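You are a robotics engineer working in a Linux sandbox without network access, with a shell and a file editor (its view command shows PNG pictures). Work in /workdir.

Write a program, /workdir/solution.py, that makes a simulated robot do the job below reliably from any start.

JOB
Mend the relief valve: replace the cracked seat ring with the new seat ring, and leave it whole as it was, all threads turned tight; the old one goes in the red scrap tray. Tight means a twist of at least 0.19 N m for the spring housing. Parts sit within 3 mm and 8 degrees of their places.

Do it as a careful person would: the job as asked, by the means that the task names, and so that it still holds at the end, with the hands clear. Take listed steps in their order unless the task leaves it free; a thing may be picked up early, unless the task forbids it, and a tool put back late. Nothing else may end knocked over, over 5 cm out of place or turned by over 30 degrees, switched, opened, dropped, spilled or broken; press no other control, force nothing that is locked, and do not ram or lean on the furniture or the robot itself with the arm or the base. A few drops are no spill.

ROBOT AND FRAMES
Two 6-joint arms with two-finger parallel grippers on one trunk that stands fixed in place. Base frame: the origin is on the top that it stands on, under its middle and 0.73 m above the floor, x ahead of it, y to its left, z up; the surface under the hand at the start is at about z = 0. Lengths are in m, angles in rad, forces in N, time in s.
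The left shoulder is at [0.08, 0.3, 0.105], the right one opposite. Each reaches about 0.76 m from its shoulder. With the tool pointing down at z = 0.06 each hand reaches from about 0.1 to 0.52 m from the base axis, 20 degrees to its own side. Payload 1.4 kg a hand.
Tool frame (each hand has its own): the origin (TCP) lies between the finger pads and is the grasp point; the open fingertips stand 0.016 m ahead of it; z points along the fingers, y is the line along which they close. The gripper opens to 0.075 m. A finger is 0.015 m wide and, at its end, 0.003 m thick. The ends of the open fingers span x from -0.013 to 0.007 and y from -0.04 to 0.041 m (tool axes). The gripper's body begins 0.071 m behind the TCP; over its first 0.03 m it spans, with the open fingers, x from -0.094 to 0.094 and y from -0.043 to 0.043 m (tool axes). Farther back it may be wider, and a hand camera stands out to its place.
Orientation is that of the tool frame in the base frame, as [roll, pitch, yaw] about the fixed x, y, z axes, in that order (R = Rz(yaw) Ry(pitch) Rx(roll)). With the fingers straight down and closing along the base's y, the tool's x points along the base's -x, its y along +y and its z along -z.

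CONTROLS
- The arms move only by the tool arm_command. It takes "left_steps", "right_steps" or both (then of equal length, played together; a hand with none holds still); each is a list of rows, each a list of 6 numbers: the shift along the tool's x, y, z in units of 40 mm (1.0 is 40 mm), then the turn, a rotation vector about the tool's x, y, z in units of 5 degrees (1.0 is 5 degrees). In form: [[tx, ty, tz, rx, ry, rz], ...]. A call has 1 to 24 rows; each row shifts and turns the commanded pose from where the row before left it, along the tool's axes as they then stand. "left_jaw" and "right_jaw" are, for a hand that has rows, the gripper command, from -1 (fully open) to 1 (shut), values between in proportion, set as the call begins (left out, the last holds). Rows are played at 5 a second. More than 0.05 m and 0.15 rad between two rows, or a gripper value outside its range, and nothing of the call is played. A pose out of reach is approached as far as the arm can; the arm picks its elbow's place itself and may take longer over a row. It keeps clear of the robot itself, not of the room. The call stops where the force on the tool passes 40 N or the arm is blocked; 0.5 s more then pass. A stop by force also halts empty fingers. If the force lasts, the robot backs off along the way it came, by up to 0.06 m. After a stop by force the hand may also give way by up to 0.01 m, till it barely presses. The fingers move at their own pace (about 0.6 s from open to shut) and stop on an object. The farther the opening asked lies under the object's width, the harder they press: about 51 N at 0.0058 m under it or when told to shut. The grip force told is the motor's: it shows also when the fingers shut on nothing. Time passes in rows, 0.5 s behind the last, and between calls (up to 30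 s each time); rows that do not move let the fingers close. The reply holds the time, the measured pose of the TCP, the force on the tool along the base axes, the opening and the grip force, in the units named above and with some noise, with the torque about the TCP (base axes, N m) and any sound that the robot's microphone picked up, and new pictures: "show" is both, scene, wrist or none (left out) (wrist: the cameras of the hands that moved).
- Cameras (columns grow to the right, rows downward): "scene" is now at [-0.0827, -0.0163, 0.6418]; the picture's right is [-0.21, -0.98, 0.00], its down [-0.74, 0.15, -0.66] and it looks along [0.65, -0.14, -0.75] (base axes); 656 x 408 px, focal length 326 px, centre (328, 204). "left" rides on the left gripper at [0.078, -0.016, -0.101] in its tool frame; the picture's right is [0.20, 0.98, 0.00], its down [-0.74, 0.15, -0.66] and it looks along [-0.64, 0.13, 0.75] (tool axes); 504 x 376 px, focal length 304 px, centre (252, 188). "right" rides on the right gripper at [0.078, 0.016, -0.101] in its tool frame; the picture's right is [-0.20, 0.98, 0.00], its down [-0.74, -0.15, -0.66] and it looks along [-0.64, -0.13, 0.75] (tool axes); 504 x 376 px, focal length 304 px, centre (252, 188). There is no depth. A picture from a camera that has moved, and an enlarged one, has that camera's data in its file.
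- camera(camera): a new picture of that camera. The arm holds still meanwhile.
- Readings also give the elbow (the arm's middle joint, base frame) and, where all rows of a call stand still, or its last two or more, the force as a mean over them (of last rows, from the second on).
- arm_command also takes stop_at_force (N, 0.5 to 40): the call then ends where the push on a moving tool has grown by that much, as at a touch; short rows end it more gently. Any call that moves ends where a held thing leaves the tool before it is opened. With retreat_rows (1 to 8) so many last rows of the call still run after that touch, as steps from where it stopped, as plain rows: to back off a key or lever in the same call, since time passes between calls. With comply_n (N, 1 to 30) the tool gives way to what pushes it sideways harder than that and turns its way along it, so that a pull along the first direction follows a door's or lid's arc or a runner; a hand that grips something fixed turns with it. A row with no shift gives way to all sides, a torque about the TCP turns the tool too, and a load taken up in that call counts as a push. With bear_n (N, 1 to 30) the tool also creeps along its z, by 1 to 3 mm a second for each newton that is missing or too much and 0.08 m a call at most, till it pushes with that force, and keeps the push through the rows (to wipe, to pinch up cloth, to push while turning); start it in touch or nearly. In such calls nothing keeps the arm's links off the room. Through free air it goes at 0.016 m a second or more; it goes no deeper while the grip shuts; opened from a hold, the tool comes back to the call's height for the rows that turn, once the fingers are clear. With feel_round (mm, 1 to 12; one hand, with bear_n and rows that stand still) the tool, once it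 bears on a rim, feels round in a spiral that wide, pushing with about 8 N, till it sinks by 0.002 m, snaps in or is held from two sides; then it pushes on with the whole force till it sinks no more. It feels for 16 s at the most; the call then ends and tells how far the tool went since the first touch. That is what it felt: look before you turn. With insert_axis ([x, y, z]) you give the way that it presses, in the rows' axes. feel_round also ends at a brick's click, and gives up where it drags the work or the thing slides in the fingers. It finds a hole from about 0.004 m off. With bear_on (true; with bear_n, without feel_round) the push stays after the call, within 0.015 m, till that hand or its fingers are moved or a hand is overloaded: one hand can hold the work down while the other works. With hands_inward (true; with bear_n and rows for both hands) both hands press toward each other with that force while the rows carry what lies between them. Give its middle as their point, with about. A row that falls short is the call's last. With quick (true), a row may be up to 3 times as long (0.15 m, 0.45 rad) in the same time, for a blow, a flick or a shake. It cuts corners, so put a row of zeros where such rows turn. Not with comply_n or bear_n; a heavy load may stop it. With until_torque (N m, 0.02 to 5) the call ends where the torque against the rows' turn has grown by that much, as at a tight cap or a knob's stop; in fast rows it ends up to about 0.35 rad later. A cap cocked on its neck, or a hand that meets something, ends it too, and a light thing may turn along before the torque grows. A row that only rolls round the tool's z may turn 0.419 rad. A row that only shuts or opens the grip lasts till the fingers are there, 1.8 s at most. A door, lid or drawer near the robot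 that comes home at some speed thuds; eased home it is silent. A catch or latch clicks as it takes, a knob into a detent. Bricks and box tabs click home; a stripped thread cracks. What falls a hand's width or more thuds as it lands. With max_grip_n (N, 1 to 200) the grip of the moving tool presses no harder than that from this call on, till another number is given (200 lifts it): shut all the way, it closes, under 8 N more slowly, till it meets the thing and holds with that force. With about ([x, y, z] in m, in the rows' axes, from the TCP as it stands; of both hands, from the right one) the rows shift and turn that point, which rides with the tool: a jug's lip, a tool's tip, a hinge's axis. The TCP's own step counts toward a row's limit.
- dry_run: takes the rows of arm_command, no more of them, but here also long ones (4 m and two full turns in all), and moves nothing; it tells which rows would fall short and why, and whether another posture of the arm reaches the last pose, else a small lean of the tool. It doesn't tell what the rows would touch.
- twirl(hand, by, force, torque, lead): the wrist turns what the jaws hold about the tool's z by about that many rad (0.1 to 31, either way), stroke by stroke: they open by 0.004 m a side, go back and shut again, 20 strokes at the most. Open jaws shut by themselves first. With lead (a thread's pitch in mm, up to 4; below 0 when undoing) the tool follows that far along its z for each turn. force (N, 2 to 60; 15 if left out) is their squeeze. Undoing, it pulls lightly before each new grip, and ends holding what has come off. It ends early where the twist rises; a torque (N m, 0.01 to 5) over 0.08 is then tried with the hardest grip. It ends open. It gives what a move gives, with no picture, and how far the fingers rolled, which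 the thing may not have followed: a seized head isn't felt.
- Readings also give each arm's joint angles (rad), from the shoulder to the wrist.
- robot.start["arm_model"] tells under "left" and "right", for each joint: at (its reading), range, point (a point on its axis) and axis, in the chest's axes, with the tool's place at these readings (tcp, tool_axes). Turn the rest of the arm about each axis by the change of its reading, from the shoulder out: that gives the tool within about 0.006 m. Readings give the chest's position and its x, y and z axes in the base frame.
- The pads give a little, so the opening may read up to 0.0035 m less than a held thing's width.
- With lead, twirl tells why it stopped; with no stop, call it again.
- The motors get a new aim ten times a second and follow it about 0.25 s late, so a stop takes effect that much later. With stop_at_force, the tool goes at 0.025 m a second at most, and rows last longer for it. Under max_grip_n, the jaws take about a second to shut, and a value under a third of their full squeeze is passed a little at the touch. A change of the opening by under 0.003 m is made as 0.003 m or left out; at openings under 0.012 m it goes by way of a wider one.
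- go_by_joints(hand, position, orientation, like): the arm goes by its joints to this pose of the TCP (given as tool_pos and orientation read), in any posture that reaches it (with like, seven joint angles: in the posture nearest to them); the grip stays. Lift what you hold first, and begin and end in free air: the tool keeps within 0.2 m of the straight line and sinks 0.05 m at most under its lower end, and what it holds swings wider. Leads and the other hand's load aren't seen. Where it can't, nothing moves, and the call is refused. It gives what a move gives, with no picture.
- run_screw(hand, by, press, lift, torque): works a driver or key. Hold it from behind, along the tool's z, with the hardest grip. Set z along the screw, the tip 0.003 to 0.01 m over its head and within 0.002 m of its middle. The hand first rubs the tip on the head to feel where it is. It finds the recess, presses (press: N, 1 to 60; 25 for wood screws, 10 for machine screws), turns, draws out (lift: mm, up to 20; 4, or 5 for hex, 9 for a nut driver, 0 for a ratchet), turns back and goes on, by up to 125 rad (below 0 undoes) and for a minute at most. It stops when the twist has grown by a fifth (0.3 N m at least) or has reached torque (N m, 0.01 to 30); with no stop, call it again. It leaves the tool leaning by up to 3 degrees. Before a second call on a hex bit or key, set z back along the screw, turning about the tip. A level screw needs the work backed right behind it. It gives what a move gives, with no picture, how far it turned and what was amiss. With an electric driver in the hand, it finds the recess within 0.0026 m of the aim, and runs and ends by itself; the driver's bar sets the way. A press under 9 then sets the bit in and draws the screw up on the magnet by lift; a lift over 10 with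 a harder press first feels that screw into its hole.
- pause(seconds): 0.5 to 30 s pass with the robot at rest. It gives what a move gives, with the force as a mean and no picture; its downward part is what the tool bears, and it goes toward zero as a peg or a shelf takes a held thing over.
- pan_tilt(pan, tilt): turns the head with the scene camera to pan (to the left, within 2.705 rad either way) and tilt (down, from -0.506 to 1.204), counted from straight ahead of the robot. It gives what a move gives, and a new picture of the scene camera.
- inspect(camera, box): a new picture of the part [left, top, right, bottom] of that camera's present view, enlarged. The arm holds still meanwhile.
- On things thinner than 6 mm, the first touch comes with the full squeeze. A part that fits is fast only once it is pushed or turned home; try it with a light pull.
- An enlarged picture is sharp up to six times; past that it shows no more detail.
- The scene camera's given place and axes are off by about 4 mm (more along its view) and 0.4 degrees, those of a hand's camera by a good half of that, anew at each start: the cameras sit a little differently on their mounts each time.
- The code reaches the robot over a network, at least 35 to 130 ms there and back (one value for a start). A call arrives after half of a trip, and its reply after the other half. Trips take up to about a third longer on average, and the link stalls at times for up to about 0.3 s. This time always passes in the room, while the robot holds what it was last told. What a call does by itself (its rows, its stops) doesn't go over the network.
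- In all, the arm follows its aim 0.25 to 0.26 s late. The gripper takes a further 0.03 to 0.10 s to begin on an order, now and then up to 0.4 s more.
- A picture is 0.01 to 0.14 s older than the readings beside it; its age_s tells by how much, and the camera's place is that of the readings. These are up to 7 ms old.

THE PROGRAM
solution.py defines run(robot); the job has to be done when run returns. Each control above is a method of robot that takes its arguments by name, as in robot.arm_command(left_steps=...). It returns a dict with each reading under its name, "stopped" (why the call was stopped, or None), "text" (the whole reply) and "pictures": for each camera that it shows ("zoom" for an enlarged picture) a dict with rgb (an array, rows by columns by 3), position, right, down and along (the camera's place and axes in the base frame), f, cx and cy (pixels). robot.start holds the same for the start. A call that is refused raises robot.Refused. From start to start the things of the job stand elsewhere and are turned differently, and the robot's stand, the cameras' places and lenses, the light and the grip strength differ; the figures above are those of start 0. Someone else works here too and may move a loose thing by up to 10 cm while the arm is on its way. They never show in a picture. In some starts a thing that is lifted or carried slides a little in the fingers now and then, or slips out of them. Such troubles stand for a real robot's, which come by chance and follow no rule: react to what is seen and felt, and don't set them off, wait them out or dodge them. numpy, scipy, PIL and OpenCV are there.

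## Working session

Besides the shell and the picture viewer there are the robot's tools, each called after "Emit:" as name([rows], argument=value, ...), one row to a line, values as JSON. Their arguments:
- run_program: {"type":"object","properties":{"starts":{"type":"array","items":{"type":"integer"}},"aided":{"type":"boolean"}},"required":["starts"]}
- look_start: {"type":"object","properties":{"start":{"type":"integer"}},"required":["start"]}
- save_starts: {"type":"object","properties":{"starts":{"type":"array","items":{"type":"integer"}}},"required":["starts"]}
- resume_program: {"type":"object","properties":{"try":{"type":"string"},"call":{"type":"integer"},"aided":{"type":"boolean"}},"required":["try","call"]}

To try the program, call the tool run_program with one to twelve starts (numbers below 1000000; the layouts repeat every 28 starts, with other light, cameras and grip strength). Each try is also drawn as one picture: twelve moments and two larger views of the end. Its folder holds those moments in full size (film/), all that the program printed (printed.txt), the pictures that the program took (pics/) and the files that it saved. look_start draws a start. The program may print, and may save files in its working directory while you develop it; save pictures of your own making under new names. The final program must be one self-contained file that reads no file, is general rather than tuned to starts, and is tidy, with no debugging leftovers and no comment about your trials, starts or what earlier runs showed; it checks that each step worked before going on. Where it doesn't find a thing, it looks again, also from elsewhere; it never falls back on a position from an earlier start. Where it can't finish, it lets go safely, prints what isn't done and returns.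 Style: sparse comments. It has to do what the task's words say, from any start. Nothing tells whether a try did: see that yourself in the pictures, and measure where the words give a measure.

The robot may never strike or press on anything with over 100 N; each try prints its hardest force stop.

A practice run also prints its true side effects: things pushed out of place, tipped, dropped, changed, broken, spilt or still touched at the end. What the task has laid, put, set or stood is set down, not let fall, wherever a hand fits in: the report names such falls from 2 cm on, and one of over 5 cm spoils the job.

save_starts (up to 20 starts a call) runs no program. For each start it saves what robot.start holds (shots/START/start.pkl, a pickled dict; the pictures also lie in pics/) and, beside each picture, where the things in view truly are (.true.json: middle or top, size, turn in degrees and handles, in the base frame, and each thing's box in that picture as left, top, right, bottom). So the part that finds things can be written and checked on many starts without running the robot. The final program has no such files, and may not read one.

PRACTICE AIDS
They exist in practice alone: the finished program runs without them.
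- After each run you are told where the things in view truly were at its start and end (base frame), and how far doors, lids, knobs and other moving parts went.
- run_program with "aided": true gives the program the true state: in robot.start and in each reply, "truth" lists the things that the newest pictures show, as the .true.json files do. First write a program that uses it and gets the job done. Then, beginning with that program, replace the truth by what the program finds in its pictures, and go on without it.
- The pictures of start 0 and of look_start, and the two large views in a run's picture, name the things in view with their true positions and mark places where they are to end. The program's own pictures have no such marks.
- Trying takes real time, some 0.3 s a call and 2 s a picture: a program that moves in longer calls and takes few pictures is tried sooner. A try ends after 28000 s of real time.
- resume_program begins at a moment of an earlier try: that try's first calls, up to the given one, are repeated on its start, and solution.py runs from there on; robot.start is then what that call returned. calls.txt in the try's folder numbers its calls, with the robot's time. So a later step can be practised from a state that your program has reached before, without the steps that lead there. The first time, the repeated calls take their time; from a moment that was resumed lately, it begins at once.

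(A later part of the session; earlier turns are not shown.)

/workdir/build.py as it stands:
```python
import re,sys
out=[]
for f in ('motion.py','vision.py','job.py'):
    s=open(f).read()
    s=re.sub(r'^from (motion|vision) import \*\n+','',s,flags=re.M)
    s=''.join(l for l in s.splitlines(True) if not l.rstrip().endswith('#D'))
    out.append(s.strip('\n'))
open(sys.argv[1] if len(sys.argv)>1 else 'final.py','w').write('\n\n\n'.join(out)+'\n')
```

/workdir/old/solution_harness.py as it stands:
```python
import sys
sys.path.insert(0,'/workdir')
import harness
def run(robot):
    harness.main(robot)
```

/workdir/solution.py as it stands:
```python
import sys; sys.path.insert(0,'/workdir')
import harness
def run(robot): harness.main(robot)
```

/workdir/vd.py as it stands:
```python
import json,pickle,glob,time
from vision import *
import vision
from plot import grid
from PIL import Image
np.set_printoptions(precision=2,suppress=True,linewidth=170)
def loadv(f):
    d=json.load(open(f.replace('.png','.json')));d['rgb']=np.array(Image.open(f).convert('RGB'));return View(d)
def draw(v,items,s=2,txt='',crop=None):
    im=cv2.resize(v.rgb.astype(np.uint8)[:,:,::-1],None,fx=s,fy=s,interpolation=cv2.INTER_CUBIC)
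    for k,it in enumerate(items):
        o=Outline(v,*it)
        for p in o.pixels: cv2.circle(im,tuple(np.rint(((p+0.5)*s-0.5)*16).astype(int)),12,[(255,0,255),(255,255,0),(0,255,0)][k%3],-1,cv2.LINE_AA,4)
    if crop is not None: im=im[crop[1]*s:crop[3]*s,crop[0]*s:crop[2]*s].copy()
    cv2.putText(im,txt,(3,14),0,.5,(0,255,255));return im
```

```bash
cd /workdir && sed -n 400,780p job.py
```

```text
            except Slipped as slip:
                print(slip)
            if hand.part:
                self.release(hand, back=0)
            for arm in (hand, self.helper) if part is CASE else (hand,):
                self.stand_by(arm)
            if self.may_be_on_valve(part):
                self.fitted.append(part)
            if arrived():
                return
        raise Trouble(f"the {part.name} keeps slipping")

    def let_down(self, hand, foot, gap, within, observe):
        """Centres the held part over a point of the valve's axis, and lowers it till its foot is there."""
        for attempt in range(4):
            q = hand.solve(self.upright(hand, foot), hand.q)[0]
            q[1] += (gap + 0.003 * bool(attempt)) / hand.point_slopes(hand.held[:3, 3])[2, 1]
            self.go(hand, hand.forward(q)[0], step=0.006)
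            for _ in range(4):
                observe(hand)
                at = hand.held[:3, 3]
                slope = hand.point_slopes(at)[:, 1]
                target = foot + gap * slope / slope[2]
                print("miss", (hand.carried[:3, 3] - target) * 1000)  #D
                if norm((hand.carried[:3, 3] - target)[:2]) < within:
                    break
                hand.inch(at, target, 0.6 * within)
                self.check(hand)
            for radius in (0, 0.0025 + 0.0005 * attempt):
                depth = hand.carried[2, 3] - foot[2] + 0.005
                hand.stir(at, radius, min(depth, 0.009)) if radius else hand.sink(at, depth)
                self.check(hand)
                observe(hand)
                print("down", radius, (hand.carried[:3, 3] - foot) * 1000)  #D
                if hand.carried[2, 3] - foot[2] < 0.002:
                    return
        raise Trouble(f"the {hand.part.name} does not go into its place")

    # The spring housing

    def on_housing(self, foot, heading):
        return grasp(CASE, self.at_valve(foot), heading, self.lean)

    def plan_strokes(self):
        """Finds the lean and the range of headings over which the main hand can turn the housing."""
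        hand = self.main

        def poses(heading, lean):
            return [grasp(CASE, self.at_valve(z), heading, lean) for z in (SHOULDER, 0.15)]
        self.middle, self.lean, _ = self.choose(hand, self.at_valve(0), CASE.lean, poses, (0, 0.1, 0.2), skip=["valve"])
        self.sweep = []
        for way in (-1, 1):
            heading, q = self.middle, None
            for _ in range(32):
                T = self.on_housing(THREAD_START, heading + way * 0.05)
                q, margin = hand.solve(T, q)
                if margin < 0.09 or self.room(hand, T, skip=["valve"]) < 0.01:
                    break
                heading += way * 0.05
            self.sweep.append(heading)

    def swing(self, hand, heading, rise=0.0, turn=0.13, **options):
        """Swings the hand round the valve's axis; tells whether it got there."""
        shares = np.linspace(0, 1, int(abs(heading - self.heading) / turn) + 2)[1:]
        goals = [self.on_housing(self.foot + rise * s, self.heading + (heading - self.heading) * s) for s in shares]
        done = hand.move(*goals, turn=1.0, **options)
        if not done and "torque" not in hand.reply["stopped"]:
            raise Trouble(f"the {hand.name} arm was stopped: {hand.reply['stopped']}")
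        axis = hand.pose[:3, 1]
        self.heading = self.middle + (np.arctan2(-axis[0], axis[1]) - self.middle + np.pi) % (2 * np.pi) - np.pi
        return done

    def take_hold(self, hand, heading):
        hand.jaws(CASE.opening)
        self.swing(hand, heading)
        hand.settle(self.on_housing(self.foot, heading), 0.002)

    def stroke(self, hand, start, end, force, **options):
        """One turn of the housing along its thread; tells whether it ran to its end."""
        self.take_hold(hand, start)
        hand.jaws(0, force)
        if abs(hand.opening - CASE.width) > 0.004:
            raise Trouble("the fingers miss the spring housing")
        before = self.foot
        done = self.swing(hand, end, np.clip(before + PITCH * (end - start), SHOULDER, THREAD_START) - before, **options)
        self.foot = np.clip(before + PITCH * (self.heading - start), SHOULDER, THREAD_START)
        print("stroke %.2f -> %.2f (%.2f)" % (start, self.heading, end), "Mz", hand.reply[hand.name + "_moment"][2], "op %.1f" % (hand.opening * 1000))  #D
        return done

    def reach_housing(self, hand):
        self.heading = self.middle
        goal = self.on_housing(self.foot, self.middle)
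        self.travel(hand, backed(goal, 0.05), jaw=CASE.opening)
        hand.sight(hand.look(around(self.valve, 0.08, 0, 0.14)), BODY.topped(HOUSING, self.foot), self.valve)
        self.go(hand, goal)

    def unscrew(self, hand):
        low, high = self.sweep
        self.reach_housing(hand)
        while self.thread > 0.1:
            self.stroke(hand, low, min(high, low + self.thread), CASE.force)
            self.thread -= min(high - low, self.thread)
        self.take_hold(hand, self.middle)
        self.grip(hand, CASE, frame(self.at_valve(self.foot)))
        if self.lift(hand):
            return True
        self.thread = high - low if self.foot <= THREAD_START else 0.0
        return False

    def laid(self, hand, place):
        """The tool pose that brings the held part's foot and axis to those of a place, with the least roll."""
        axes = hand.carried[:3, :3]
        return frame(place[:3, 3], rot(np.cross(axes[:, 2], place[:3, 2])) @ axes) @ inv(hand.held)

    def upright(self, hand, foot):
        return self.laid(hand, frame(foot))

    def set_down(self, hand):
        """Stands the held part on a free place of the table, and tells where."""
        part = hand.part

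        def poses(heading, lean):
            return [grasp(part, spot + z * UP, heading, lean) for z in (0, 0.13)]
        lean, options = np.arccos(-hand.held[2, 2]), []
        for spot, score in self.free_places(hand, self.at_valve(0)):
            heading, _, merit = self.choose(hand, spot, lean, poses)
            options.append((score + 0.015 * merit, spot, heading))
        _, spot, heading = max(options, key=lambda option: option[0])
        self.travel(hand, grasp(part, spot + 0.03 * UP, heading, lean))
        self.see_held(hand)
        self.go(hand, self.upright(hand, spot + 0.008 * UP), step=0.008)
        self.touch_down(hand, self.upright(hand, spot))
        place = frame(hand.carried[:3, 3] * [1, 1, 0])
        self.release(hand)
        return place

    def park_housing(self, hand):
        for foot in (0.085, 0.115, 0.15):
            self.go(hand, self.upright(hand, self.at_valve(foot)), step=0.008)
        self.see_held(hand)
        if hand.carried[2, 3] < 0.146:
            self.go(hand, hand.reachable(self.upright(hand, self.at_valve(0.152))), step=0.008)
        place = self.set_down(hand)
        self.parked, support, _ = fit(hand.look(around(place, 0.04, 0, 0.1)), HOUSING, place, loose(0.003), hand.fingers())
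        if support < 0.55:
            raise Slipped("the spring housing does not stand where it was set down")
        self.stand_by(hand)

    def tipping_ways(self, pose, rise, least):
        """Hands, grips and ways that take the fallen housing to a free place and raise its axis by an angle."""
        middle, yaw = apply(pose, LABEL * UP), np.arctan2(pose[1, 2], pose[0, 2])
        options = []
        for slant, hand, side in product((0.68, 0.5) if rise else (0.5, 0.25, 0, -0.35, 0.68), self.hands, (1, -1)):
            goal = tool(apply(pose, FALLEN.hold * UP), yaw + np.pi * (side > 0), side * slant, FALLEN.at)
            if self.merit(hand, [goal, backed(goal, 0.035), backed(goal, 0.07)]) > least:
                for (spot, score), turn in product(self.free_places(hand, middle if rise else self.at_valve(0)), np.arange(-8, 9) / 3):
                    askew = abs(np.arccos(np.cos(yaw + turn - hand.bearing(spot))) - 2.3) + 4 * abs(norm(spot[:2] - hand.base) - 0.33)
                    options.append((0.1 * abs(turn) - 40 * score + (0 if rise else askew), hand, goal, spot, turn))
        for _, hand, goal, spot, turn in sorted(options, key=lambda option: option[0]):
            way = [tipped(middle + s * (spot - middle), yaw + s * turn, s * rise, 0.04) for s in np.linspace(0, 1, 9)]
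            way.append(tipped(spot, yaw + turn, rise))
            ends = np.vstack([apply(place, [[0, 0, 0], [0, 0, CASE.height]]) for place in way[2:]])
            if (norm(ends[:, :2] - self.valve[:2, 3], axis=1).min() > 0.05
                    and self.merit(hand, way[::-1] @ inv(way[0]) @ raised(goal, 0.04)) > least):
                yield hand, goal, way

    def plan_righting(self, pose):
        """A way to stand the housing up, or else to lay it so that there is one."""
        for least, rise in product((1.2, 0.3, -0.6), (np.pi / 2, 0)):
            for hand, goal, way in islice(self.tipping_ways(pose, rise, least), 0, 24, 4):
                if rise or any(self.tipping_ways(way[-1], np.pi / 2, 1.2)):
                    print("righting", least, hand.name, "lean", goal[:3, 2], "to", way[-1][:3, 2:].T)  #D
                    return hand, goal, way
        raise Trouble("the spring housing lies where no hand can take it")

    def stand_up(self, pose):
        self.parked = None
        hand, goal, way = self.plan_righting(pose)
        with suppress(Slipped):
            if self.close_in(hand, FALLEN, pose, goal):
                for T in way[:-1] @ inv(hand.held):
                    self.go(hand, T, step=0.012)
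                    self.see_held(hand)
                for gap in (0.02, 0.008):
                    self.go(hand, self.laid(hand, raised(way[-1], gap)), step=0.008)
                    self.see_held(hand)
                self.touch_down(hand, self.laid(hand, way[-1]))
        if hand.part:
            self.release(hand)
        self.stand_by(hand)

    def watch_housing(self, hand):
        """Finds the held housing with the helper's camera, measured from the valve in the same picture."""
        watcher, pose = self.helper, hand.carried
        view = watcher.look(np.vstack([around(self.valve, 0.06, 0, 0.06), around(pose, 0.03, 0, 0.07)]))
        watcher.sight(view, BOSS, self.valve, self.blockers())
        for spread in (loose([0.002, 0.002, 0.004], 0.015), loose(0.006, 0.06)):
            seen, support, _ = fit(view, HOUSING, pose, spread, hand.fingers() + watcher.fingers())
            print("housing at", (seen[:3, 3] - self.at_valve(0)) * 1000, seen[:2, 2] * 1000)  #D
            if support > 0.65:
                hand.held = inv(hand.pose) @ seen
                return

    def put_housing_on(self, hand):
        watcher = self.helper

        def poses(heading, lean):
            return [tool(self.at_valve(0.08), heading, lean, (-0.1, 0, 0.11))]
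        self.go(hand, hand.reachable(raised(hand.pose, self.clear_height(hand) - hand.pose[2, 3])))
        self.see_held(hand)
        above = self.on_housing(0.16, self.middle)
        self.go(hand, hand.reachable(raised(above, max(0.16 - apply(above, hand.held[:3, 3])[2], 0))))
        self.see_held(hand)
        heading, lean, _ = self.choose(watcher, self.at_valve(0), 0.4, poses, (0, 0.15, -0.15))
        self.travel(watcher, poses(heading, lean)[0], jaw=0.075)
        self.watch_housing(hand)
        for foot, gap, within in ((0.124, 0.016, 0.0018), (0.076, 0.017, 0.0012), (THREAD_START + 0.001, 0.013, 0.0009)):
            self.let_down(hand, self.at_valve(foot), gap, within, self.watch_housing)
        self.release(hand, back=0)
        self.fitted.append(CASE)
        self.foot = THREAD_START
        self.stand_by(watcher)

    def screw_on(self):
        hand, (low, high) = self.main, self.sweep
        self.reach_housing(hand)
        for _ in range(int(6 * 2 * np.pi / (high - low)) + 2):
            if self.stroke(hand, high, low, 15, until_torque=SNUG):
                continue
            if not self.stroke(hand, self.middle + 0.3, self.middle - 0.3, 45, turn=0.02, until_torque=TIGHT):
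                break
        else:
            raise Trouble("the spring housing does not come tight")
        hand.jaws(CASE.opening)
        self.go(hand, backed(hand.pose, 0.06))
        view = hand.look(around(self.valve, 0.08, 0, 0.14))
        hand.sight(view, BODY.topped(HOUSING, SHOULDER), self.valve)
        self.stand_by(hand)
        view = self.scene(around(self.valve, 0.095, 0, 0.15))
        body = fit(view, BODY, self.valve, loose(0.001))[0]
        seen, support, _ = fit(view, HOUSING, raised(body, SHOULDER + 0.002), loose([0, 0, 0.003]))
        print("final foot %.1f" % ((seen[2, 3] - body[2, 3]) * 1000))  #D
        if support > 0.6 and seen[2, 3] - body[2, 3] > SHOULDER + 0.003:
            raise Trouble("the spring housing has stuck before it was home")

    # The inner parts

    def hold_poppet(self, hand):
        start = hand.pose
        self.go(hand, raised(start, 0.03), step=0.008)
        if not hand.holds():
            hand.move(raised(start, -0.01), step=0.006)
            raise Slipped("the poppet has slid back onto its seat")
        self.stand_by(hand, POPPET.lean)

    def ring_in_tray(self):
        bench = Bench(self.scene())
        tray = bench.tray()
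        for spot in bench.rings(~bench.red, bench.red, 0.004):
            if tray is not None and (np.abs(apply(inv(tray), spot[:3, 3]))[:2] < [0.06, 0.045]).all():
                return True
        return False

    def find_tray(self):
        for pan in (0, -0.6, 0.6):
            self.turn_head(self.gaze[0] + pan, self.gaze[1])
            tray = Bench(self.lens).tray()
            if tray is not None:
                self.turn_head(*self.gaze)
                return tray[:3, 3]
        raise Trouble("the red scrap tray is not in sight")

    def scrap(self, hand):
        def poses(heading, lean):
            return [grasp(OLD, self.tray + z * UP, heading, lean) for z in (0.047, 0.072)]
        for _ in range(3):
            heading, lean, _ = self.choose(hand, self.tray, OLD.lean, poses, (0, 0.15, 0.3), opening=OLD.opening)
            self.travel(hand, poses(heading, lean)[1])
            seen = Bench(hand.look()).tray()
            if seen is not None and norm(seen[:3, 3] - self.tray) < 0.02:
                break
            self.stand_by(hand)
            self.tray = self.find_tray()
        else:
            self.travel(hand, poses(heading, lean)[1])
        goal = grasp(OLD, self.tray + 0.004 * UP, heading, lean)
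        self.go(hand, raised(goal, 0.012))
        self.touch_down(hand, goal)
        self.release(hand, back=0)
        self.stand_by(hand)
        if not self.ring_in_tray() and self.find(OLD, [self.scene]) is not None:
            self.tray = self.find_tray()
            raise Slipped("the cracked seat ring lies beside the tray")
        print("in tray", self.ring_in_tray())  #D

    def watch_seat(self, hand):
        self.sight_boss(hand)
        self.see_held(hand, 0.001, 0.02)

    def seat(self, hand):
        """Sets the held part on the valve's axis, and sees that it stays there."""
        part = hand.part
        foot, lean = self.at_valve(min(part.z, self.valve_top)), np.arccos(-hand.held[2, 2])

        def poses(heading, lean):
            return [grasp(part, foot + z * UP, heading, lean) for z in (0.03, 0.005)]
        heading, lean, _ = self.choose(hand, foot, lean, poses, opening=0.05, skip=["valve"])
        self.travel(hand, poses(heading, lean)[0])
        self.see_held(hand)
        self.sight_boss(hand)
        self.let_down(hand, foot, 0.0085, 0.0008, self.watch_seat)
        self.release(hand)
        view = hand.look(around(self.valve, 0.05, 0.01, part.z + part.height))
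        hand.sight(view, BOSS, self.valve, [*self.blockers(), shape_blocker(part.shape, frame(foot))])
        seen, support, _ = fit(view, part.shape, frame(foot), loose(0.002, 0.05), hand.fingers())
        miss = twist(frame(foot), seen)
        print("left", miss * 1000)  #D
        if support < 0.45 or norm(miss[:3]) > 0.003 or norm(miss[3:]) > 0.14:
            raise Slipped(f"the {part.name} does not sit right")
        self.fitted.append(part)
        self.stand_by(hand)

    # The job

    def remove_housing(self):
        self.transfer(self.main, CASE, self.park_housing)

    def remove_poppet(self):
        self.transfer(self.helper, POPPET, self.hold_poppet)

    def scrap_old_ring(self):
        self.tray = self.find_tray()
        self.transfer(self.main, OLD, self.scrap, self.ring_in_tray)

    def fit_new_ring(self):
        self.transfer(self.main, NEW, self.seat)

    def fit_poppet(self):
        self.transfer(self.helper, POPPET, self.seat)

    def fit_housing(self):
        self.transfer(self.main, CASE, self.put_housing_on, lambda: CASE in self.fitted and self.foot == THREAD_START)

    def give_up(self):
        """Sets down what the hands hold, and takes them clear."""
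        for hand in (self.main, self.helper):
            with suppress(Trouble, self.robot.Refused):
                if hand.part is POPPET:
                    self.seat(hand)
                elif hand.part:
                    self.set_down(hand)
            with suppress(Trouble, self.robot.Refused):
                hand.part, hand.load = None, 0.0
                hand.rest()
                hand.jaws(0.075)
                self.stand_by(hand)


STEPS = ((Repair.prepare, "find the valve"),
         (Repair.remove_housing, "take the spring housing off"),
         (Repair.remove_poppet, "lift the poppet and spring out"),
         (Repair.scrap_old_ring, "put the cracked seat ring in the scrap tray"),
         (Repair.fit_new_ring, "fit the new seat ring"),
         (Repair.fit_poppet, "put the poppet and spring back"),
         (Repair.fit_housing, "put the spring housing back"),
         (Repair.screw_on, "turn the spring housing tight"))


def run(robot):
    repair = Repair(robot)
    for done, (step, _) in enumerate(STEPS):
        try:
            step(repair)
        except (Trouble, robot.Refused) as trouble:
            if done:
                repair.give_up()
            print(f"Stopped: {trouble}. Not done: {'; '.join(text for _, text in STEPS[done:])}.")
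            return
    print("The relief valve is mended.")
```

```bash
cd /workdir && cp solution.py solution_harness.py && python build.py solution.py && wc solution.py && python -c "import solution" && ls runs | tail -15
```

```text
 1378  7614 66447 solution.py
036_start8
036_start9
037_start9
038_start0
038_start118
038_start120
038_start2
038_start28
038_start30
038_start35
038_start37
038_start57
038_start59
038_start88
038_start89
```

Emit:
run_program(starts=[31,32])

```text
start 31: the program ran to its end; ended at 551 s after 304 calls; force stops 0; side effects: none; picture: runs/039_start31/film.png
truly, at the start (base frame, m): new seat ring middle [0.262, 0.027, 0.006], turned 68.0 degrees; spring housing middle [0.33, 0.18, 0.097], turned -90.0 degrees; scrap top [0.372, -0.132, 0.004], turned -67.0 degrees; ear defenders middle [0.42, -0.31, 0.041], turned -78.0 degrees; small parts board middle [0.34, 0.4, 0.015], turned -90.0 degrees; red scrap tray middle [0.372, -0.132, 0.018], turned -67.0 degrees; relief valve leaflet middle [0.604, 0.085, 0.133], turned -85.0 degrees; hex key set middle [0.54, 0.6, 0.014], turned -80.0 degrees; spring clamp middle [0.369, 0.7, 0.012], turned -20.0 degrees
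truly, at the end (base frame, m): valve poppet middle [0.33, 0.18, 0.101], turned -89.0 degrees; spring plate middle [0.33, 0.18, 0.086], turned -89.0 degrees; spring housing middle [0.33, 0.18, 0.097], turned -39.0 degrees; cracked seat ring middle [0.374, -0.138, 0.01], turned -116.0 degrees; scrap top [0.37, -0.142, 0.004], turned -66.0 degrees; ear defenders middle [0.42, -0.31, 0.041], turned -78.0 degrees; small parts board middle [0.34, 0.4, 0.015], turned -90.0 degrees; red scrap tray middle [0.37, -0.142, 0.018], turned -66.0 degrees; spring clamp middle [0.369, 0.7, 0.012], turned -20.0 degrees; hex key set middle [0.54, 0.6, 0.014], turned -80.0 degrees
The relief valve is mended.

start 32: the program ran to its end; ended at 555 s after 320 calls; force stops 0; side effects: none; picture: runs/039_start32/film.png
truly, at the start (base frame, m): new seat ring middle [0.229, 0.007, 0.006], turned -173.0 degrees; spring housing middle [0.33, -0.02, 0.097], turned -90.0 degrees; scrap top [0.288, -0.186, 0.004], turned 7.0 degrees; small parts board middle [0.34, 0.2, 0.015], turned -90.0 degrees; red scrap tray middle [0.288, -0.186, 0.018], turned 7.0 degrees; hex key set middle [0.54, 0.4, 0.014], turned -80.0 degrees; spring clamp middle [0.369, 0.5, 0.012], turned -20.0 degrees; ear defenders middle [0.42, -0.51, 0.041], turned -78.0 degrees; relief valve leaflet middle [0.612, -0.145, 0.133], turned -94.0 degrees
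truly, at the end (base frame, m): spring housing middle [0.33, -0.02, 0.097], turned -4.0 degrees; cracked seat ring middle [0.289, -0.187, 0.01], turned -108.0 degrees; scrap top [0.288, -0.186, 0.004], turned 7.0 degrees; small parts board middle [0.34, 0.2, 0.015], turned -90.0 degrees; ear defenders middle [0.42, -0.51, 0.041], turned -78.0 degrees; red scrap tray middle [0.288, -0.186, 0.018], turned 7.0 degrees; spring clamp middle [0.369, 0.5, 0.012], turned -20.0 degrees; hex key set middle [0.54, 0.4, 0.014], turned -80.0 degrees; relief valve leaflet middle [0.612, -0.145, 0.133], turned -94.0 degrees
The relief valve is mended.
```

View /workdir/runs/038_start28/film.png

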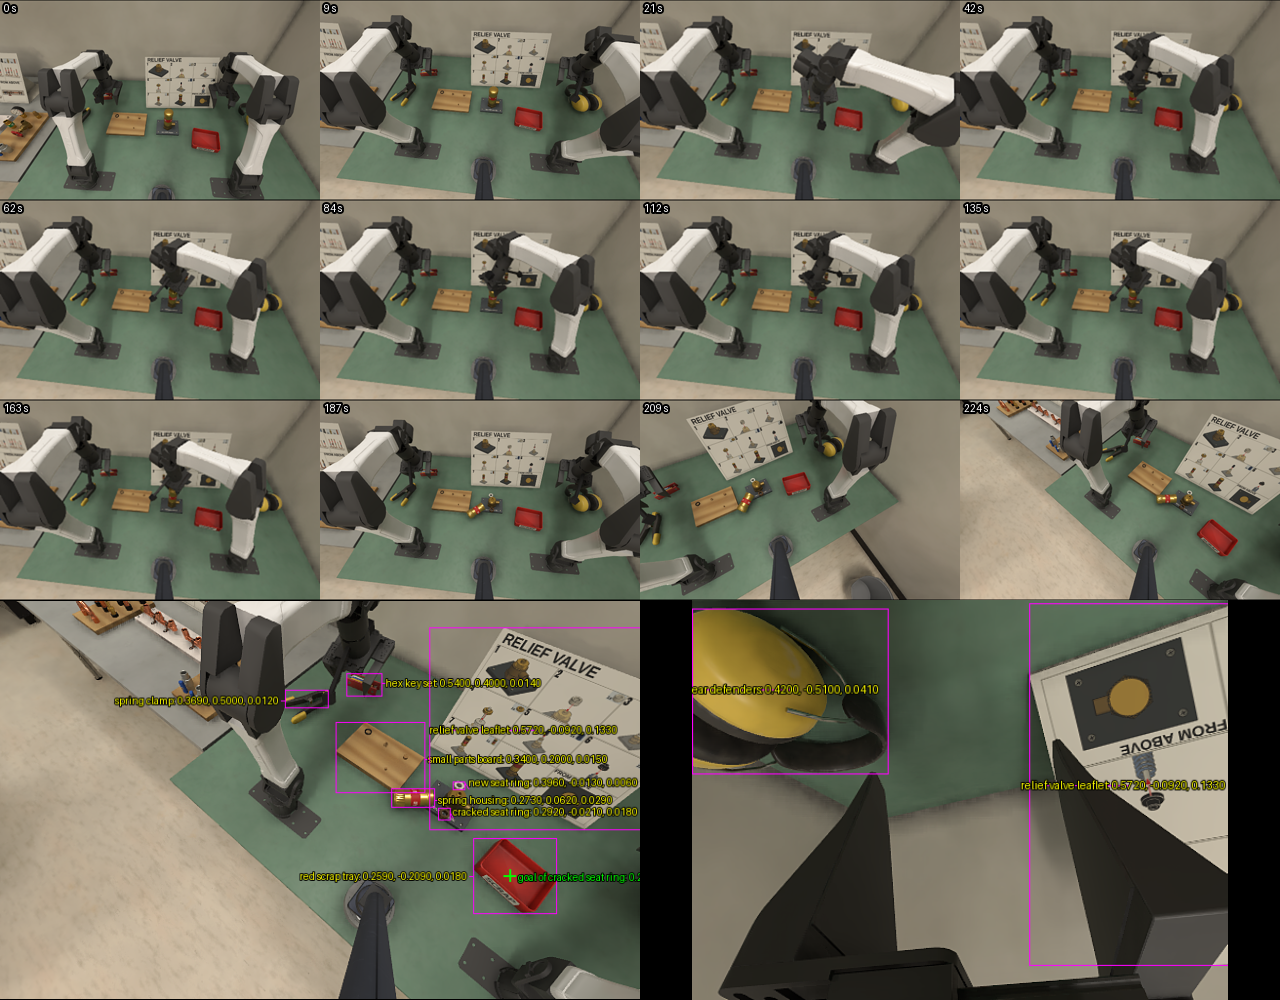

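```bash
cd /workdir && cp solution_harness.py solution.py && ls runs/038_start28/pics | tail -30 | tr '\n' ' ' && grep -n "" runs/038_start28/log.txt | sed -n '/== remove_housing/,$p' | cut -c1-170 | tail -32; cat slips.py; cat t_ly.py
```

```text
134_zoom.json 134_zoom.png 135_zoom.json 135_zoom.png 136_zoom.json 136_zoom.png 137_zoom.json 137_zoom.png 138_zoom.json 138_zoom.png 139_zoom.json 139_zoom.png 140_zoom.json 140_zoom.png 141_scene.json 141_scene.png 142_scene.json 142_scene.png 143_zoom.json 143_zoom.png 144_zoom.json 144_zoom.png 145_zoom.json 145_zoom.png 146_zoom.json 146_zoom.png 147_zoom.json 147_zoom.png 148_zoom.json 148_zoom.png 42:[91 187]   fit019 find sup 0.01 [1.5 0.1 0.1 0.  0.  0. ]
43:[97 199]   fit020 find sup 0.11 [-2.5  7.1  0.   0.   0.   0. ]
44:[103 206]   fit021 find sup 0.17 [-2.8  9.4 -1.   0.   0.   0. ]
45:[104 206]   fit022 find sup 0.05 [-3.4  1.9 -0.3  0.   0.   0. ]
46:[108 209]   fit023 find sup 0.16 [-6.1  7.4 -1.   0.   0.   0. ]
47:[109 209]   fit024 find sup 0.14 [-0.   5.1 -0.3  0.   0.   0. ]
48:[110 209]   fit025 find sup 0.03 [4.9 2.7 0.3 0.  0.  0. ]
49:[111 209]   fit026 find sup 0.03 [-1.4 -4.  -0.2  0.   0.   0. ]
50:[118 220]   fit027 find sup 0.04 [-3.7  2.1 -0.1  0.   0.   0. ]
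51:[119 220]   fit028 find sup 0.00 [0.3 0.3 0.  0.  0.  0. ]
52:[120 220]   fit029 find sup 0.08 [-6.4 -3.4 -0.4  0.   0.   0. ]
53:[121 220]   fit030 find sup 0.11 [  1.3 -11.   -0.4   0.    0.    0. ]
54:[123 220] Traceback (most recent call last):
55:  File "/workdir/harness.py", line 71, in main
56:    log('==',st);getattr(J,st)();save(J,st)
57:                 ~~~~~~~~~~~~~^^
58:  File "/workdir/job.py", line 725, in remove_housing
59:    self.transfer(self.main, CASE, self.park_housing)
60:    ~~~~~~~~~~~~~^^^^^^^^^^^^^^^^^^^^^^^^^^^^^^^^^^^^
61:  File "/workdir/job.py", line 397, in transfer
62:    self.fetch(hand, part)
63:    ~~~~~~~~~~^^^^^^^^^^^^
64:  File "/workdir/job.py", line 376, in fetch
65:    if self.pick_up(hand, part):
66:       ~~~~~~~~~~~~^^^^^^^^^^^^
67:  File "/workdir/job.py", line 329, in pick_up
68:    raise Trouble(f"the {part.name} is lost")
69:motion.Trouble: the spring housing is lost
70:
71:[123 220] left offsets [  9.12  -9.38   4.12 -12.79 -40.63 -27.88] shift [ 0.07  4.04 -0.39]
72:[123 220] right offsets [11.82  3.81 -7.95  1.71 43.03  3.19] shift [-2.56  5.86  0.37]
73:[123 220] end
import sys,glob,re,numpy as np
for d in sorted(sum((glob.glob('runs/%s*'%a) for a in sys.argv[1:]),[])):
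    out=[];step='';prev=None
    for l in open(d+'/log.txt',errors='ignore'):
        if '] == ' in l: step=l.split('== ')[1].strip()
        m=re.search(r'lift risen (\S+) slid \[(.*)\]',l)
        if m:
            v=np.array(m[2].split(),float)
            if np.linalg.norm(v[:3])>2.5 or float(m[1])<4: out.append('%s lift %s slid %.0f'%(step,m[1],np.linalg.norm(v[:3])))
            prev=None
        m=re.search(r'(see_held|watch_housing) sup (\S+) \[(.*)\]',l)
        if m and float(m[2])>0.7 and np.linalg.norm(np.array(m[3].split(),float)[:3])>4: out.append('%s %s shift %s'%(step,l.split(']')[0],m[3].split()[:3]))
        if 'slipped' in l or 'slid back' in l: out.append(step+' '+l.strip())
    if out: print(d[5:],'; '.join(out))
from vd import *
from job import *
def tumbled(band,yaw,rise,gap=0):
    R=rot(yaw*UP)@rot([0,np.pi/2-rise,0])
    return frame([*(band[:2]-0.0415*R[:2,2]),gap+0.0218*np.cos(rise)],R)
ims=[]
for wide,zoom in (('278_scene','279_zoom'),('288_scene','289_zoom'),('281_right','281_right')):
    b=Bench(loadv('runs/034_start2/pics/%s.png'%wide));v=loadv('runs/034_start2/pics/%s.png'%zoom)
    for spot in b.labels():
        t=time.time()
        out=[fit(v,TOPPLED,tumbled(spot[:3,3],yaw,0),loose([0.007,0.007,0.001],0,0.2)) for yaw in np.arange(12)*np.pi/6]
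        best=max(out,key=lambda o:o[1])
        print(wide,spot[:3,3]*1e3,np.array([o[1] for o in out]),apply(best[0],[0,0,0.047])*1e3,time.time()-t)
        if best[1]>0.5: ims.append(cv2.resize(draw(v,[(TOPPLED,best[0])]),(900,600)))
v=loadv('runs/034_start6/pics/'+sorted(f for f in __import__('os').listdir('runs/034_start6/pics') if f.endswith('right.png'))[0])
im=cv2.resize(v.rgb.astype(np.uint8)[:,:,::-1],None,fx=1.6,fy=1.6)
J,_=pickle.load(open('runs/034_start6/cp_prepare.pkl','rb'));h=J.hands[1]
T=v.pose@inv(h.camera)
uv=np.stack(np.mgrid[0:504:4,0:376:4],-1).reshape(-1,2);xy=(uv-v.centre)/v.f;P=apply(v.pose,np.c_[xy,np.ones(len(xy))]*0.3)
for p in uv[convex_blocker(apply(T,PALM))(P,v.eye)]: cv2.circle(im,tuple((p*1.6).astype(int)),1,(255,0,255))
ims.append(cv2.resize(im,(900,600)))
grid(ims,2,'tmp/m.png')
```

```bash
cd /workdir && ls runs/038_start28/pics/*.png | sed 's/.*\///' | tr '\n' ' '; sed -n 20,42p runs/038_start28/log.txt | cut -c1-200; python - <<'E'
import cv2,numpy as np
d='runs/038_start28/pics/'
import glob
ims=[cv2.resize(cv2.imread(glob.glob(d+n+'_*.png')[0]),(656,440)) for n in ('112','116','117','119')]
cv2.imwrite('tmp/m.png',np.vstack([np.hstack(ims[:2]),np.hstack(ims[2:])]))
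E
```

```text
000_left.png 000_right.png 000_scene.png 001_scene.png 002_zoom.png 003_zoom.png 006_zoom.png 010_scene.png 011_scene.png 012_zoom.png 013_zoom.png 014_zoom.png 015_zoom.png 017_zoom.png 020_zoom.png 024_zoom.png 026_zoom.png 029_zoom.png 031_zoom.png 098_zoom.png 100_zoom.png 110_zoom.png 111_scene.png 112_zoom.png 113_zoom.png 114_zoom.png 115_zoom.png 116_zoom.png 117_zoom.png 118_zoom.png 121_right.png 122_zoom.png 123_zoom.png 125_right.png 127_right.png 128_zoom.png 129_zoom.png 131_scene.png 132_scene.png 133_zoom.png 134_zoom.png 135_zoom.png 136_zoom.png 137_zoom.png 138_zoom.png 139_zoom.png 140_zoom.png 141_scene.png 142_scene.png 143_zoom.png 144_zoom.png 145_zoom.png 146_zoom.png 147_zoom.png 148_zoom.png [25 27] == remove_housing
[27 29]   fit013 reach_housing.s sup 0.96 [-0.6  1.6  0.2  2.9 -0.6  1. ]
[32 42] stroke -0.59 -> 2.20 (2.21) Mz -0.07 op 44.6
[36 56] stroke -0.59 -> 2.19 (2.21) Mz -0.06 op 43.4
[40 70] stroke -0.59 -> 2.21 (2.21) Mz -0.12 op 44.3
[44 84] stroke -0.59 -> 2.21 (2.21) Mz -0.07 op 44.6
[48 98] stroke -0.59 -> 2.19 (2.21) Mz -0.1 op 43.4
[52 112] stroke -0.59 -> 2.20 (2.21) Mz -0.06 op 44.6
[56 126] stroke -0.59 -> 2.20 (2.21) Mz -0.1 op 44.6
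[60 140] stroke -0.59 -> 2.20 (2.21) Mz -0.07 op 43.4
[64 154] stroke -0.59 -> 2.21 (2.21) Mz 0.04 op 44.6
[68 166] stroke -0.59 -> 0.90 (0.91) Mz -0.12 op 44.6
[75 173]   fit014 see_held sup 0.91 [-0.4  0.5  1.3  6.3 -6.5 -0. ]
[75 173] held [29.96  0.19 70.  ] axis [-0.42  0.   -0.91] op 44.0
[77 174]   fit015 see_held sup 0.95 [-0.3  0.4 -0.1  4.7 -4.1 -0. ]
[77 174] held [29.5   0.25 70.22] axis [-0.42  0.   -0.91] op 44.0
[77 174] lift risen 11.8 slid [-0.46  0.06  0.23 -0.7  -7.16  0.49] op 44.0
[80 179]   STOP arm_command stopped in row 5 (right hand): the held thing left the tool; the commanded pose is now the measured one
[81 180] the spring housing slipped out of the fingers
[88 187]   fit016 find sup 0.14 [-2.7 10.2 -0.9  0.   0.   0. ]
[89 187]   fit017 find sup 0.10 [-1.2  5.8 -0.5  0.   0.   0. ]
[90 187]   fit018 find sup 0.05 [-4.1  4.6 -0.   0.   0.   0. ]
[91 187]   fit019 find sup 0.01 [1.5 0.1 0.1 0.  0.  0. ]Traceback (most recent call last):
  File "<stdin>", line 4, in <module>
IndexError: list index out of range
```

View /workdir/tmp/m.png

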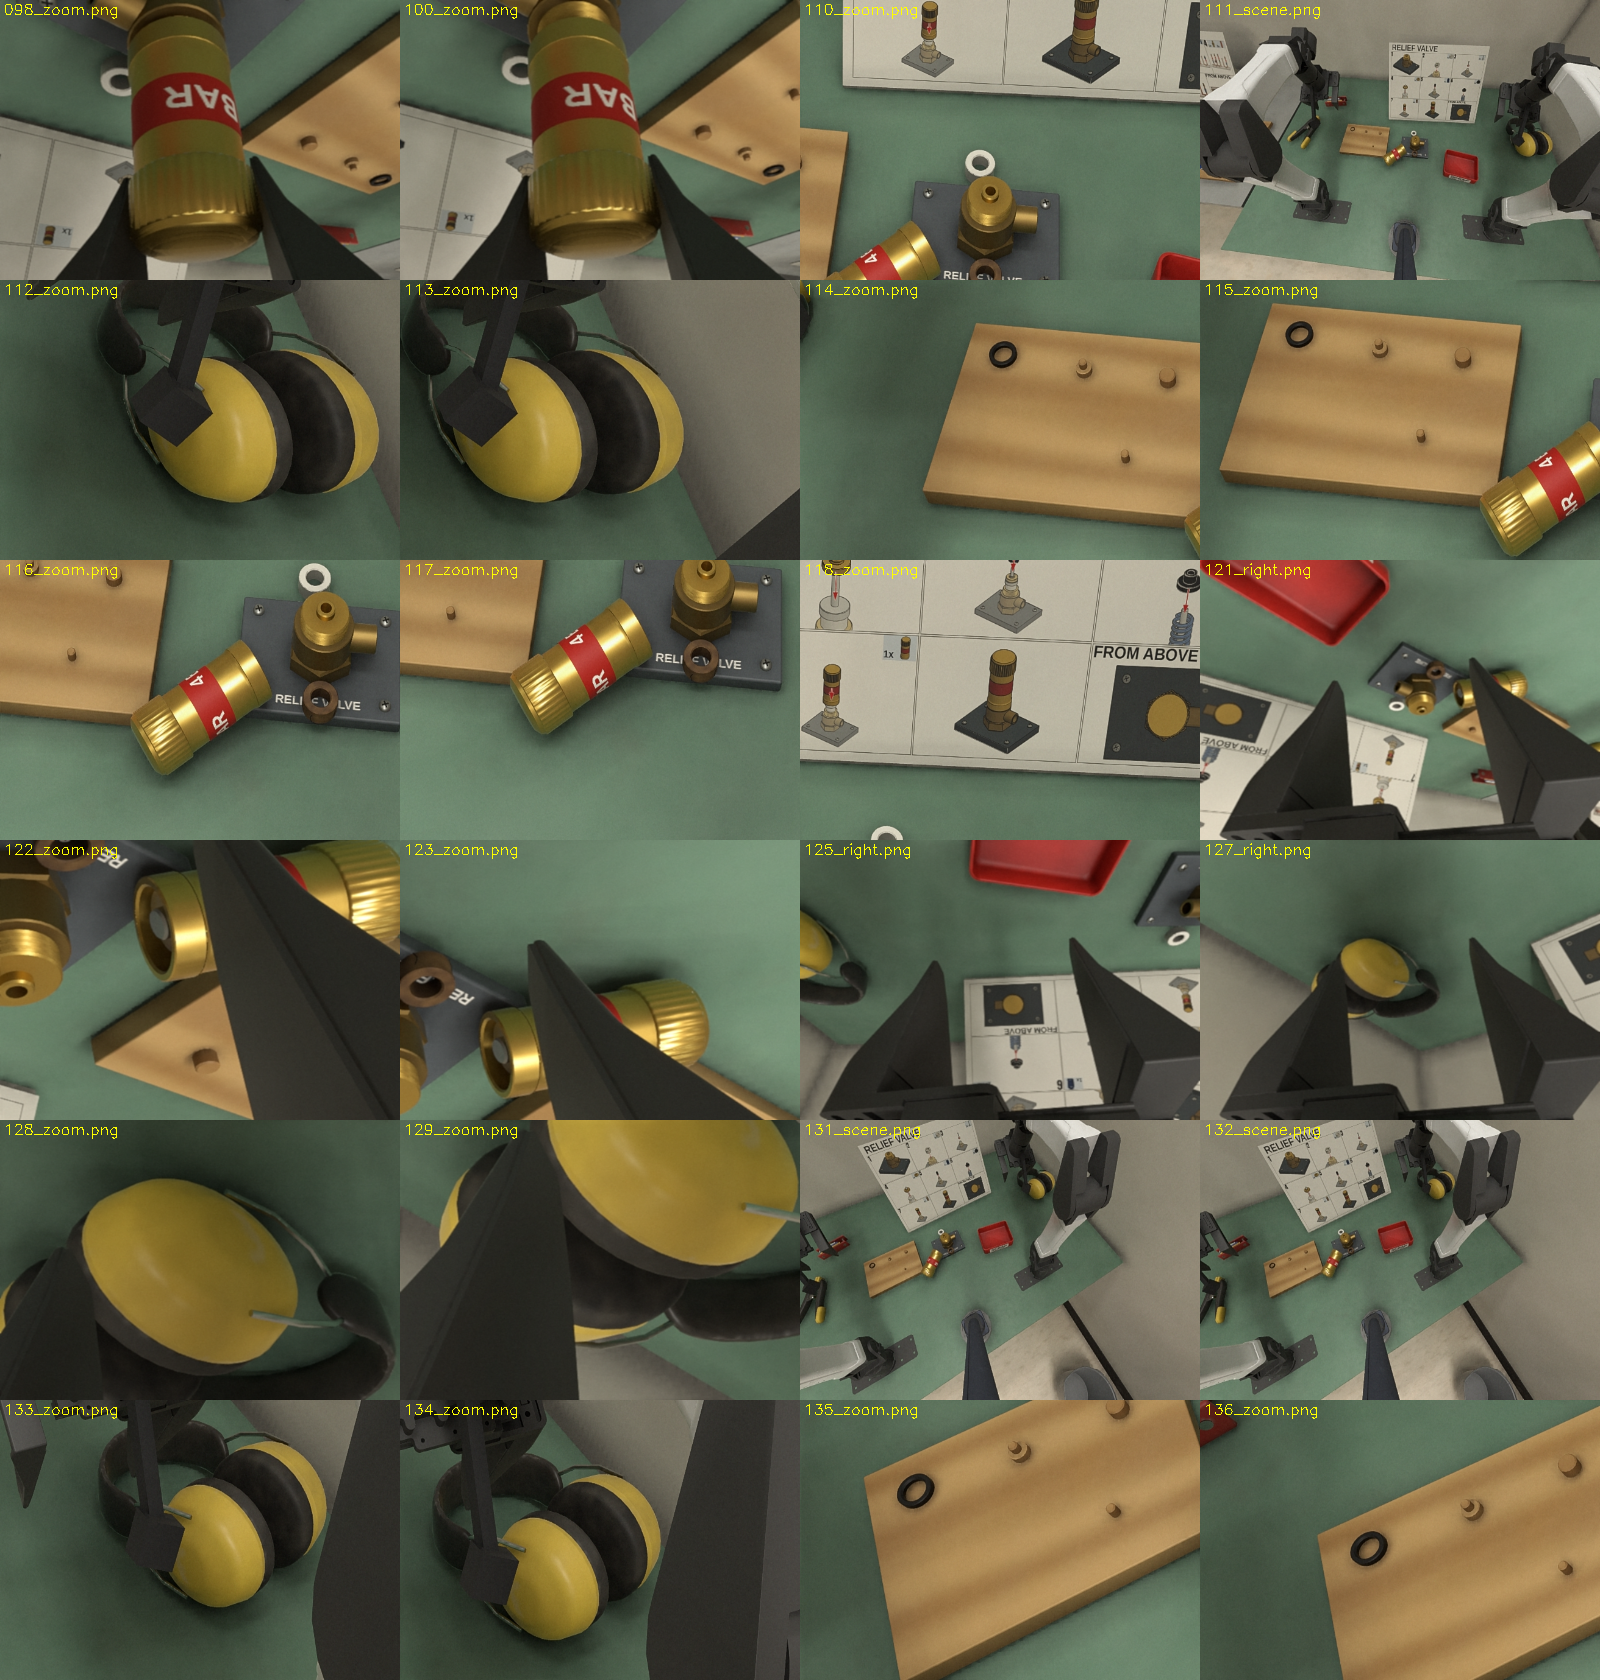

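```bash
cd /workdir && python slips.py 03 | cut -c1-420; for d in runs/034_start0 runs/034_start2; do echo $d; grep -n -B4 -A3 "left the tool\|slipped" $d/log.txt | cut -c1-190 | head -30; done
```

```text
034_start0 remove_housing [77 175] the spring housing slipped out of the fingers; remove_housing [96 198] the spring housing slipped out of the fingers
034_start2 fit_housing [241 348] the spring housing slipped out of the fingers
034_start6 fit_new_ring [174 301 shift ['-1.5', '0.3', '9.8']; fit_new_ring [186 309 shift ['0.', '0.', '8.']
036_start3 fit_new_ring [177 300 shift ['0.', '-0.2', '7.7']
038_start28 remove_housing [81 180] the spring housing slipped out of the fingers
038_start57 fit_housing [228 334 shift ['-7.5', '7.4', '-8.2']; fit_housing lift 0.7 slid 19
038_start89 remove_poppet [109 222 shift ['-1.3', '2.', '-6.8']; remove_poppet lift 1.6 slid 15
runs/034_start0
36-[73 170] held [32.49  0.52 69.09] axis [-0.42 -0.   -0.91] op 43.8
37-[75 172]   fit018 see_held sup 0.92 [-0.1  0.6  0.3  1.5  0.4  0. ]
38-[75 172] held [32.51  0.66 69.06] axis [-0.42 -0.01 -0.91] op 43.8
39-[75 172] lift risen 10.7 slid [ 0.02  0.14 -0.03 -2.64  0.3   0.34] op 43.8
40:[76 174]   STOP arm_command stopped in row 3 (right hand): the held thing left the tool; the commanded pose is now the measured one
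41:[77 175] the spring housing slipped out of the fingers
42-[81 181]   fit019 may_be_on_valve sup 0.98 [-4.   0.1  5.  -6.   1.3 -0. ]
43-[84 185]   fit020 reach_housing.s sup 0.97 [-1.6  1.4  0.4  1.2 -0.   3.3]
44-[92 193]   fit021 see_held sup 0.89 [-0.1  0.5  0.7  8.4 -9.8 -0. ]
45-[92 193] held [30.74  0.31 71.69] axis [-0.42 -0.   -0.91] op 43.5
46-[94 195]   fit022 see_held sup 0.91 [  0.7   1.4  -0.1  12.2 -12.9   0. ]
47-[94 195] held [29.56  0.36 72.23] axis [-0.4  -0.   -0.92] op 43.5
48-[94 195] lift risen 8.2 slid [ -1.19   0.05   0.54   0.08 -17.94   0.19] op 43.5
49:[95 196]   STOP arm_command stopped in row 3 (right hand): the held thing left the tool; the commanded pose is now the measured one
50:[96 198] the spring housing slipped out of the fingers
51-[100 203]   fit023 may_be_on_valve sup 0.97 [-4.1  0.1  5.1 -5.9  1.  -0. ]
52-[103 208]   fit024 reach_housing.s sup 0.97 [ 0.4 -0.4 -0.2 -1.1 -0.9 -0.1]
53-[109 214]   fit025 see_held sup 0.92 [-0.8  1.   1.   6.6 -8.7  0.1]
runs/034_start2
135-[237 342] held [31.    0.05 72.45] axis [-0.42  0.   -0.91] op 44.9
136-[239 344]   fit067 see_held sup 0.83 [-1.2  0.1  0.4  4.2 -0.1  0. ]
137-[239 344] held [30.87  0.02 72.37] axis [-0.42  0.   -0.91] op 44.9
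138-[239 344] lift risen 9.7 slid [-0.14 -0.04 -0.08  1.72 -3.8  -0.47] op 44.9
139:[240 346]   STOP arm_command stopped in row 5 (right hand): the held thing left the tool; the commanded pose is now the measured one
140:[241 348] the spring housing slipped out of the fingers
141-[245 354]   fit068 may_be_on_valve sup 0.17 [ -2.5   4.4  -2.3 -58.9 -31.2  -0.2]
142-[247 354]   fit069 find sup 0.14 [-5.6 -9.6 -0.2  0.   0.   0. ]
143-[257 365]   fit070 find sup 0.13 [-6.  -9.6 -0.1  0.   0.   0. ]Traceback (most recent call last):
  File "/workdir/slips.py", line 4, in <module>
    for l in open(d+'/log.txt',errors='ignore'):
             ~~~~^^^^^^^^^^^^^^^^^^^^^^^^^^^^^^
FileNotFoundError: [Errno 2] No such file or directory: 'runs/039_start31/log.txt'
```

```bash
cd /workdir && sed -i "s#for d in sorted(sum((glob.glob('runs/%s\*'%a) for a in sys.argv\[1:\]),\[\])):#for d in sorted(x for x in sum((glob.glob('runs/%s*'%a) for a in sys.argv[1:]),[]) if glob.glob(x+'/log.txt')):#" slips.py && cat tight.py; python tight.py 038; python tight.py 036; cat sumup.sh; cat vd.py | head -40
```

```text
import sys,glob,re,pickle,numpy as np
for d in sorted(sum((glob.glob('runs/%s*'%a) for a in sys.argv[1:]),[])):
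    s=open(d+'/log.txt',errors='ignore').read()
    if '== screw_on' not in s: continue
    st=np.array(re.findall(r'stroke (\S+) -> (\S+) \((\S+)\) Mz (\S+)',s.split('== screw_on')[1]),float)
    un=np.array(re.findall(r'stroke (\S+) -> (\S+) \((\S+)\) Mz (\S+)',s.split('== remove_poppet')[0]),float)
    a=st[:,0]-st[:,1];stop=np.abs(st[:,1]-st[:,2])>0.15
    print(d[5:],'n',len(st),'sweep %.2f'%(st[0,0]-st[0,2]),'total %.2f'%a[:-1].sum(),'stops',np.flatnonzero(stop)-len(st),'last',a[-2:].round(2),'Mz free %.2f'%np.median(st[:-2,3]),st[-2:,3])
038_start0 n 10 sweep 2.80 total 25.06 stops [-1] last [2.77 0.29] Mz free 0.08 [0.01 0.  ]
038_start118 n 9 sweep 3.20 total 25.39 stops [-2 -1] last [2.98 0.  ] Mz free 0.09 [-0.2  -0.03]
038_start120 n 12 sweep 3.05 total 25.67 stops [-4 -2 -1] last [0. 0.] Mz free 0.08 [-0.04  0.04]
038_start2 n 11 sweep 2.70 total 25.16 stops [-2 -1] last [0.96 0.24] Mz free 0.08 [-0.1   0.05]
038_start30 n 13 sweep 2.75 total 25.97 stops [-4 -2 -1] last [ 0.   -0.01] Mz free 0.07 [ 0.02 -0.01]
038_start35 n 9 sweep 3.20 total 25.39 stops [-2 -1] last [3.03 0.31] Mz free 0.11 [-0.1   0.01]
038_start37 n 10 sweep 2.90 total 25.00 stops [-2 -1] last [1.86 0.31] Mz free 0.11 [0.05 0.  ]
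038_start57 n 9 sweep 3.20 total 25.44 stops [-2 -1] last [3.04 0.06] Mz free 0.11 [-0.04 -0.04]
038_start59 n 10 sweep 3.20 total 25.65 stops [-2 -1] last [0.04 0.  ] Mz free 0.11 [0.02 0.04]
038_start88 n 12 sweep 3.00 total 25.47 stops [-4 -2 -1] last [0.02 0.  ] Mz free 0.10 [-0.02  0.  ]
038_start89 n 11 sweep 2.65 total 24.78 stops [-2 -1] last [1.06 0.29] Mz free 0.07 [-0.19 -0.06]
036_start1 n 9 sweep 3.20 total 25.40 stops [-2 -1] last [3.01 0.02] Mz free 0.11 [-0.2  -0.08]
036_start10 n 11 sweep 2.80 total 25.27 stops [-2 -1] last [0.26 0.39] Mz free 0.11 [-0.19 -0.04]
036_start11 n 10 sweep 2.90 total 24.98 stops [-2 -1] last [1.8  0.21] Mz free 0.07 [-0.06 -0.07]
036_start12 n 10 sweep 2.85 total 25.01 stops [-2 -1] last [2.31 0.21] Mz free 0.08 [0.06 0.  ]
036_start13 n 10 sweep 2.95 total 24.97 stops [-2 -1] last [1.46 0.21] Mz free 0.08 [-0.13 -0.09]
036_start3 n 10 sweep 3.20 total 25.62 stops [-2 -1] last [0.05 0.  ] Mz free 0.08 [-0.05 -0.08]
036_start4 n 10 sweep 2.95 total 24.98 stops [-2 -1] last [1.44 0.1 ] Mz free 0.06 [-0.03 -0.15]
036_start5 n 11 sweep 2.60 total 25.01 stops [-2 -1] last [ 1.72 -0.02] Mz free 0.08 [-0.22 -0.02]
036_start6 n 9 sweep 3.20 total 25.14 stops [-2 -1] last [ 2.73 -0.01] Mz free 0.08 [-0.22  0.02]
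036_start8 n 12 sweep 3.05 total 25.71 stops [-4 -2 -1] last [0.01 0.31] Mz free 0.07 [ 0.04 -0.04]
#!/bin/bash
# one-glance summary of runs
for d in runs/$1*; do echo "## $d $(grep -a "] == " $d/log.txt | tail -1) $(tail -1 $d/log.txt)"; grep -a 'Trouble\|Error\|slipped\|slid back\|does not\|beside\|righting\|final foot\|down 0.0\|in tray F\|SOUND\|STOP' $d/log.txt | grep -av 'torque grew\|^    \|^  File' | cut -c1-130; done
import json,pickle,glob,time
from vision import *
import vision
from plot import grid
from PIL import Image
np.set_printoptions(precision=2,suppress=True,linewidth=170)
def loadv(f):
    d=json.load(open(f.replace('.png','.json')));d['rgb']=np.array(Image.open(f).convert('RGB'));return View(d)
def draw(v,items,s=2,txt='',crop=None):
    im=cv2.resize(v.rgb.astype(np.uint8)[:,:,::-1],None,fx=s,fy=s,interpolation=cv2.INTER_CUBIC)
    for k,it in enumerate(items):
        o=Outline(v,*it)
        for p in o.pixels: cv2.circle(im,tuple(np.rint(((p+0.5)*s-0.5)*16).astype(int)),12,[(255,0,255),(255,255,0),(0,255,0)][k%3],-1,cv2.LINE_AA,4)
    if crop is not None: im=im[crop[1]*s:crop[3]*s,crop[0]*s:crop[2]*s].copy()
    cv2.putText(im,txt,(3,14),0,.5,(0,255,255));return im
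```

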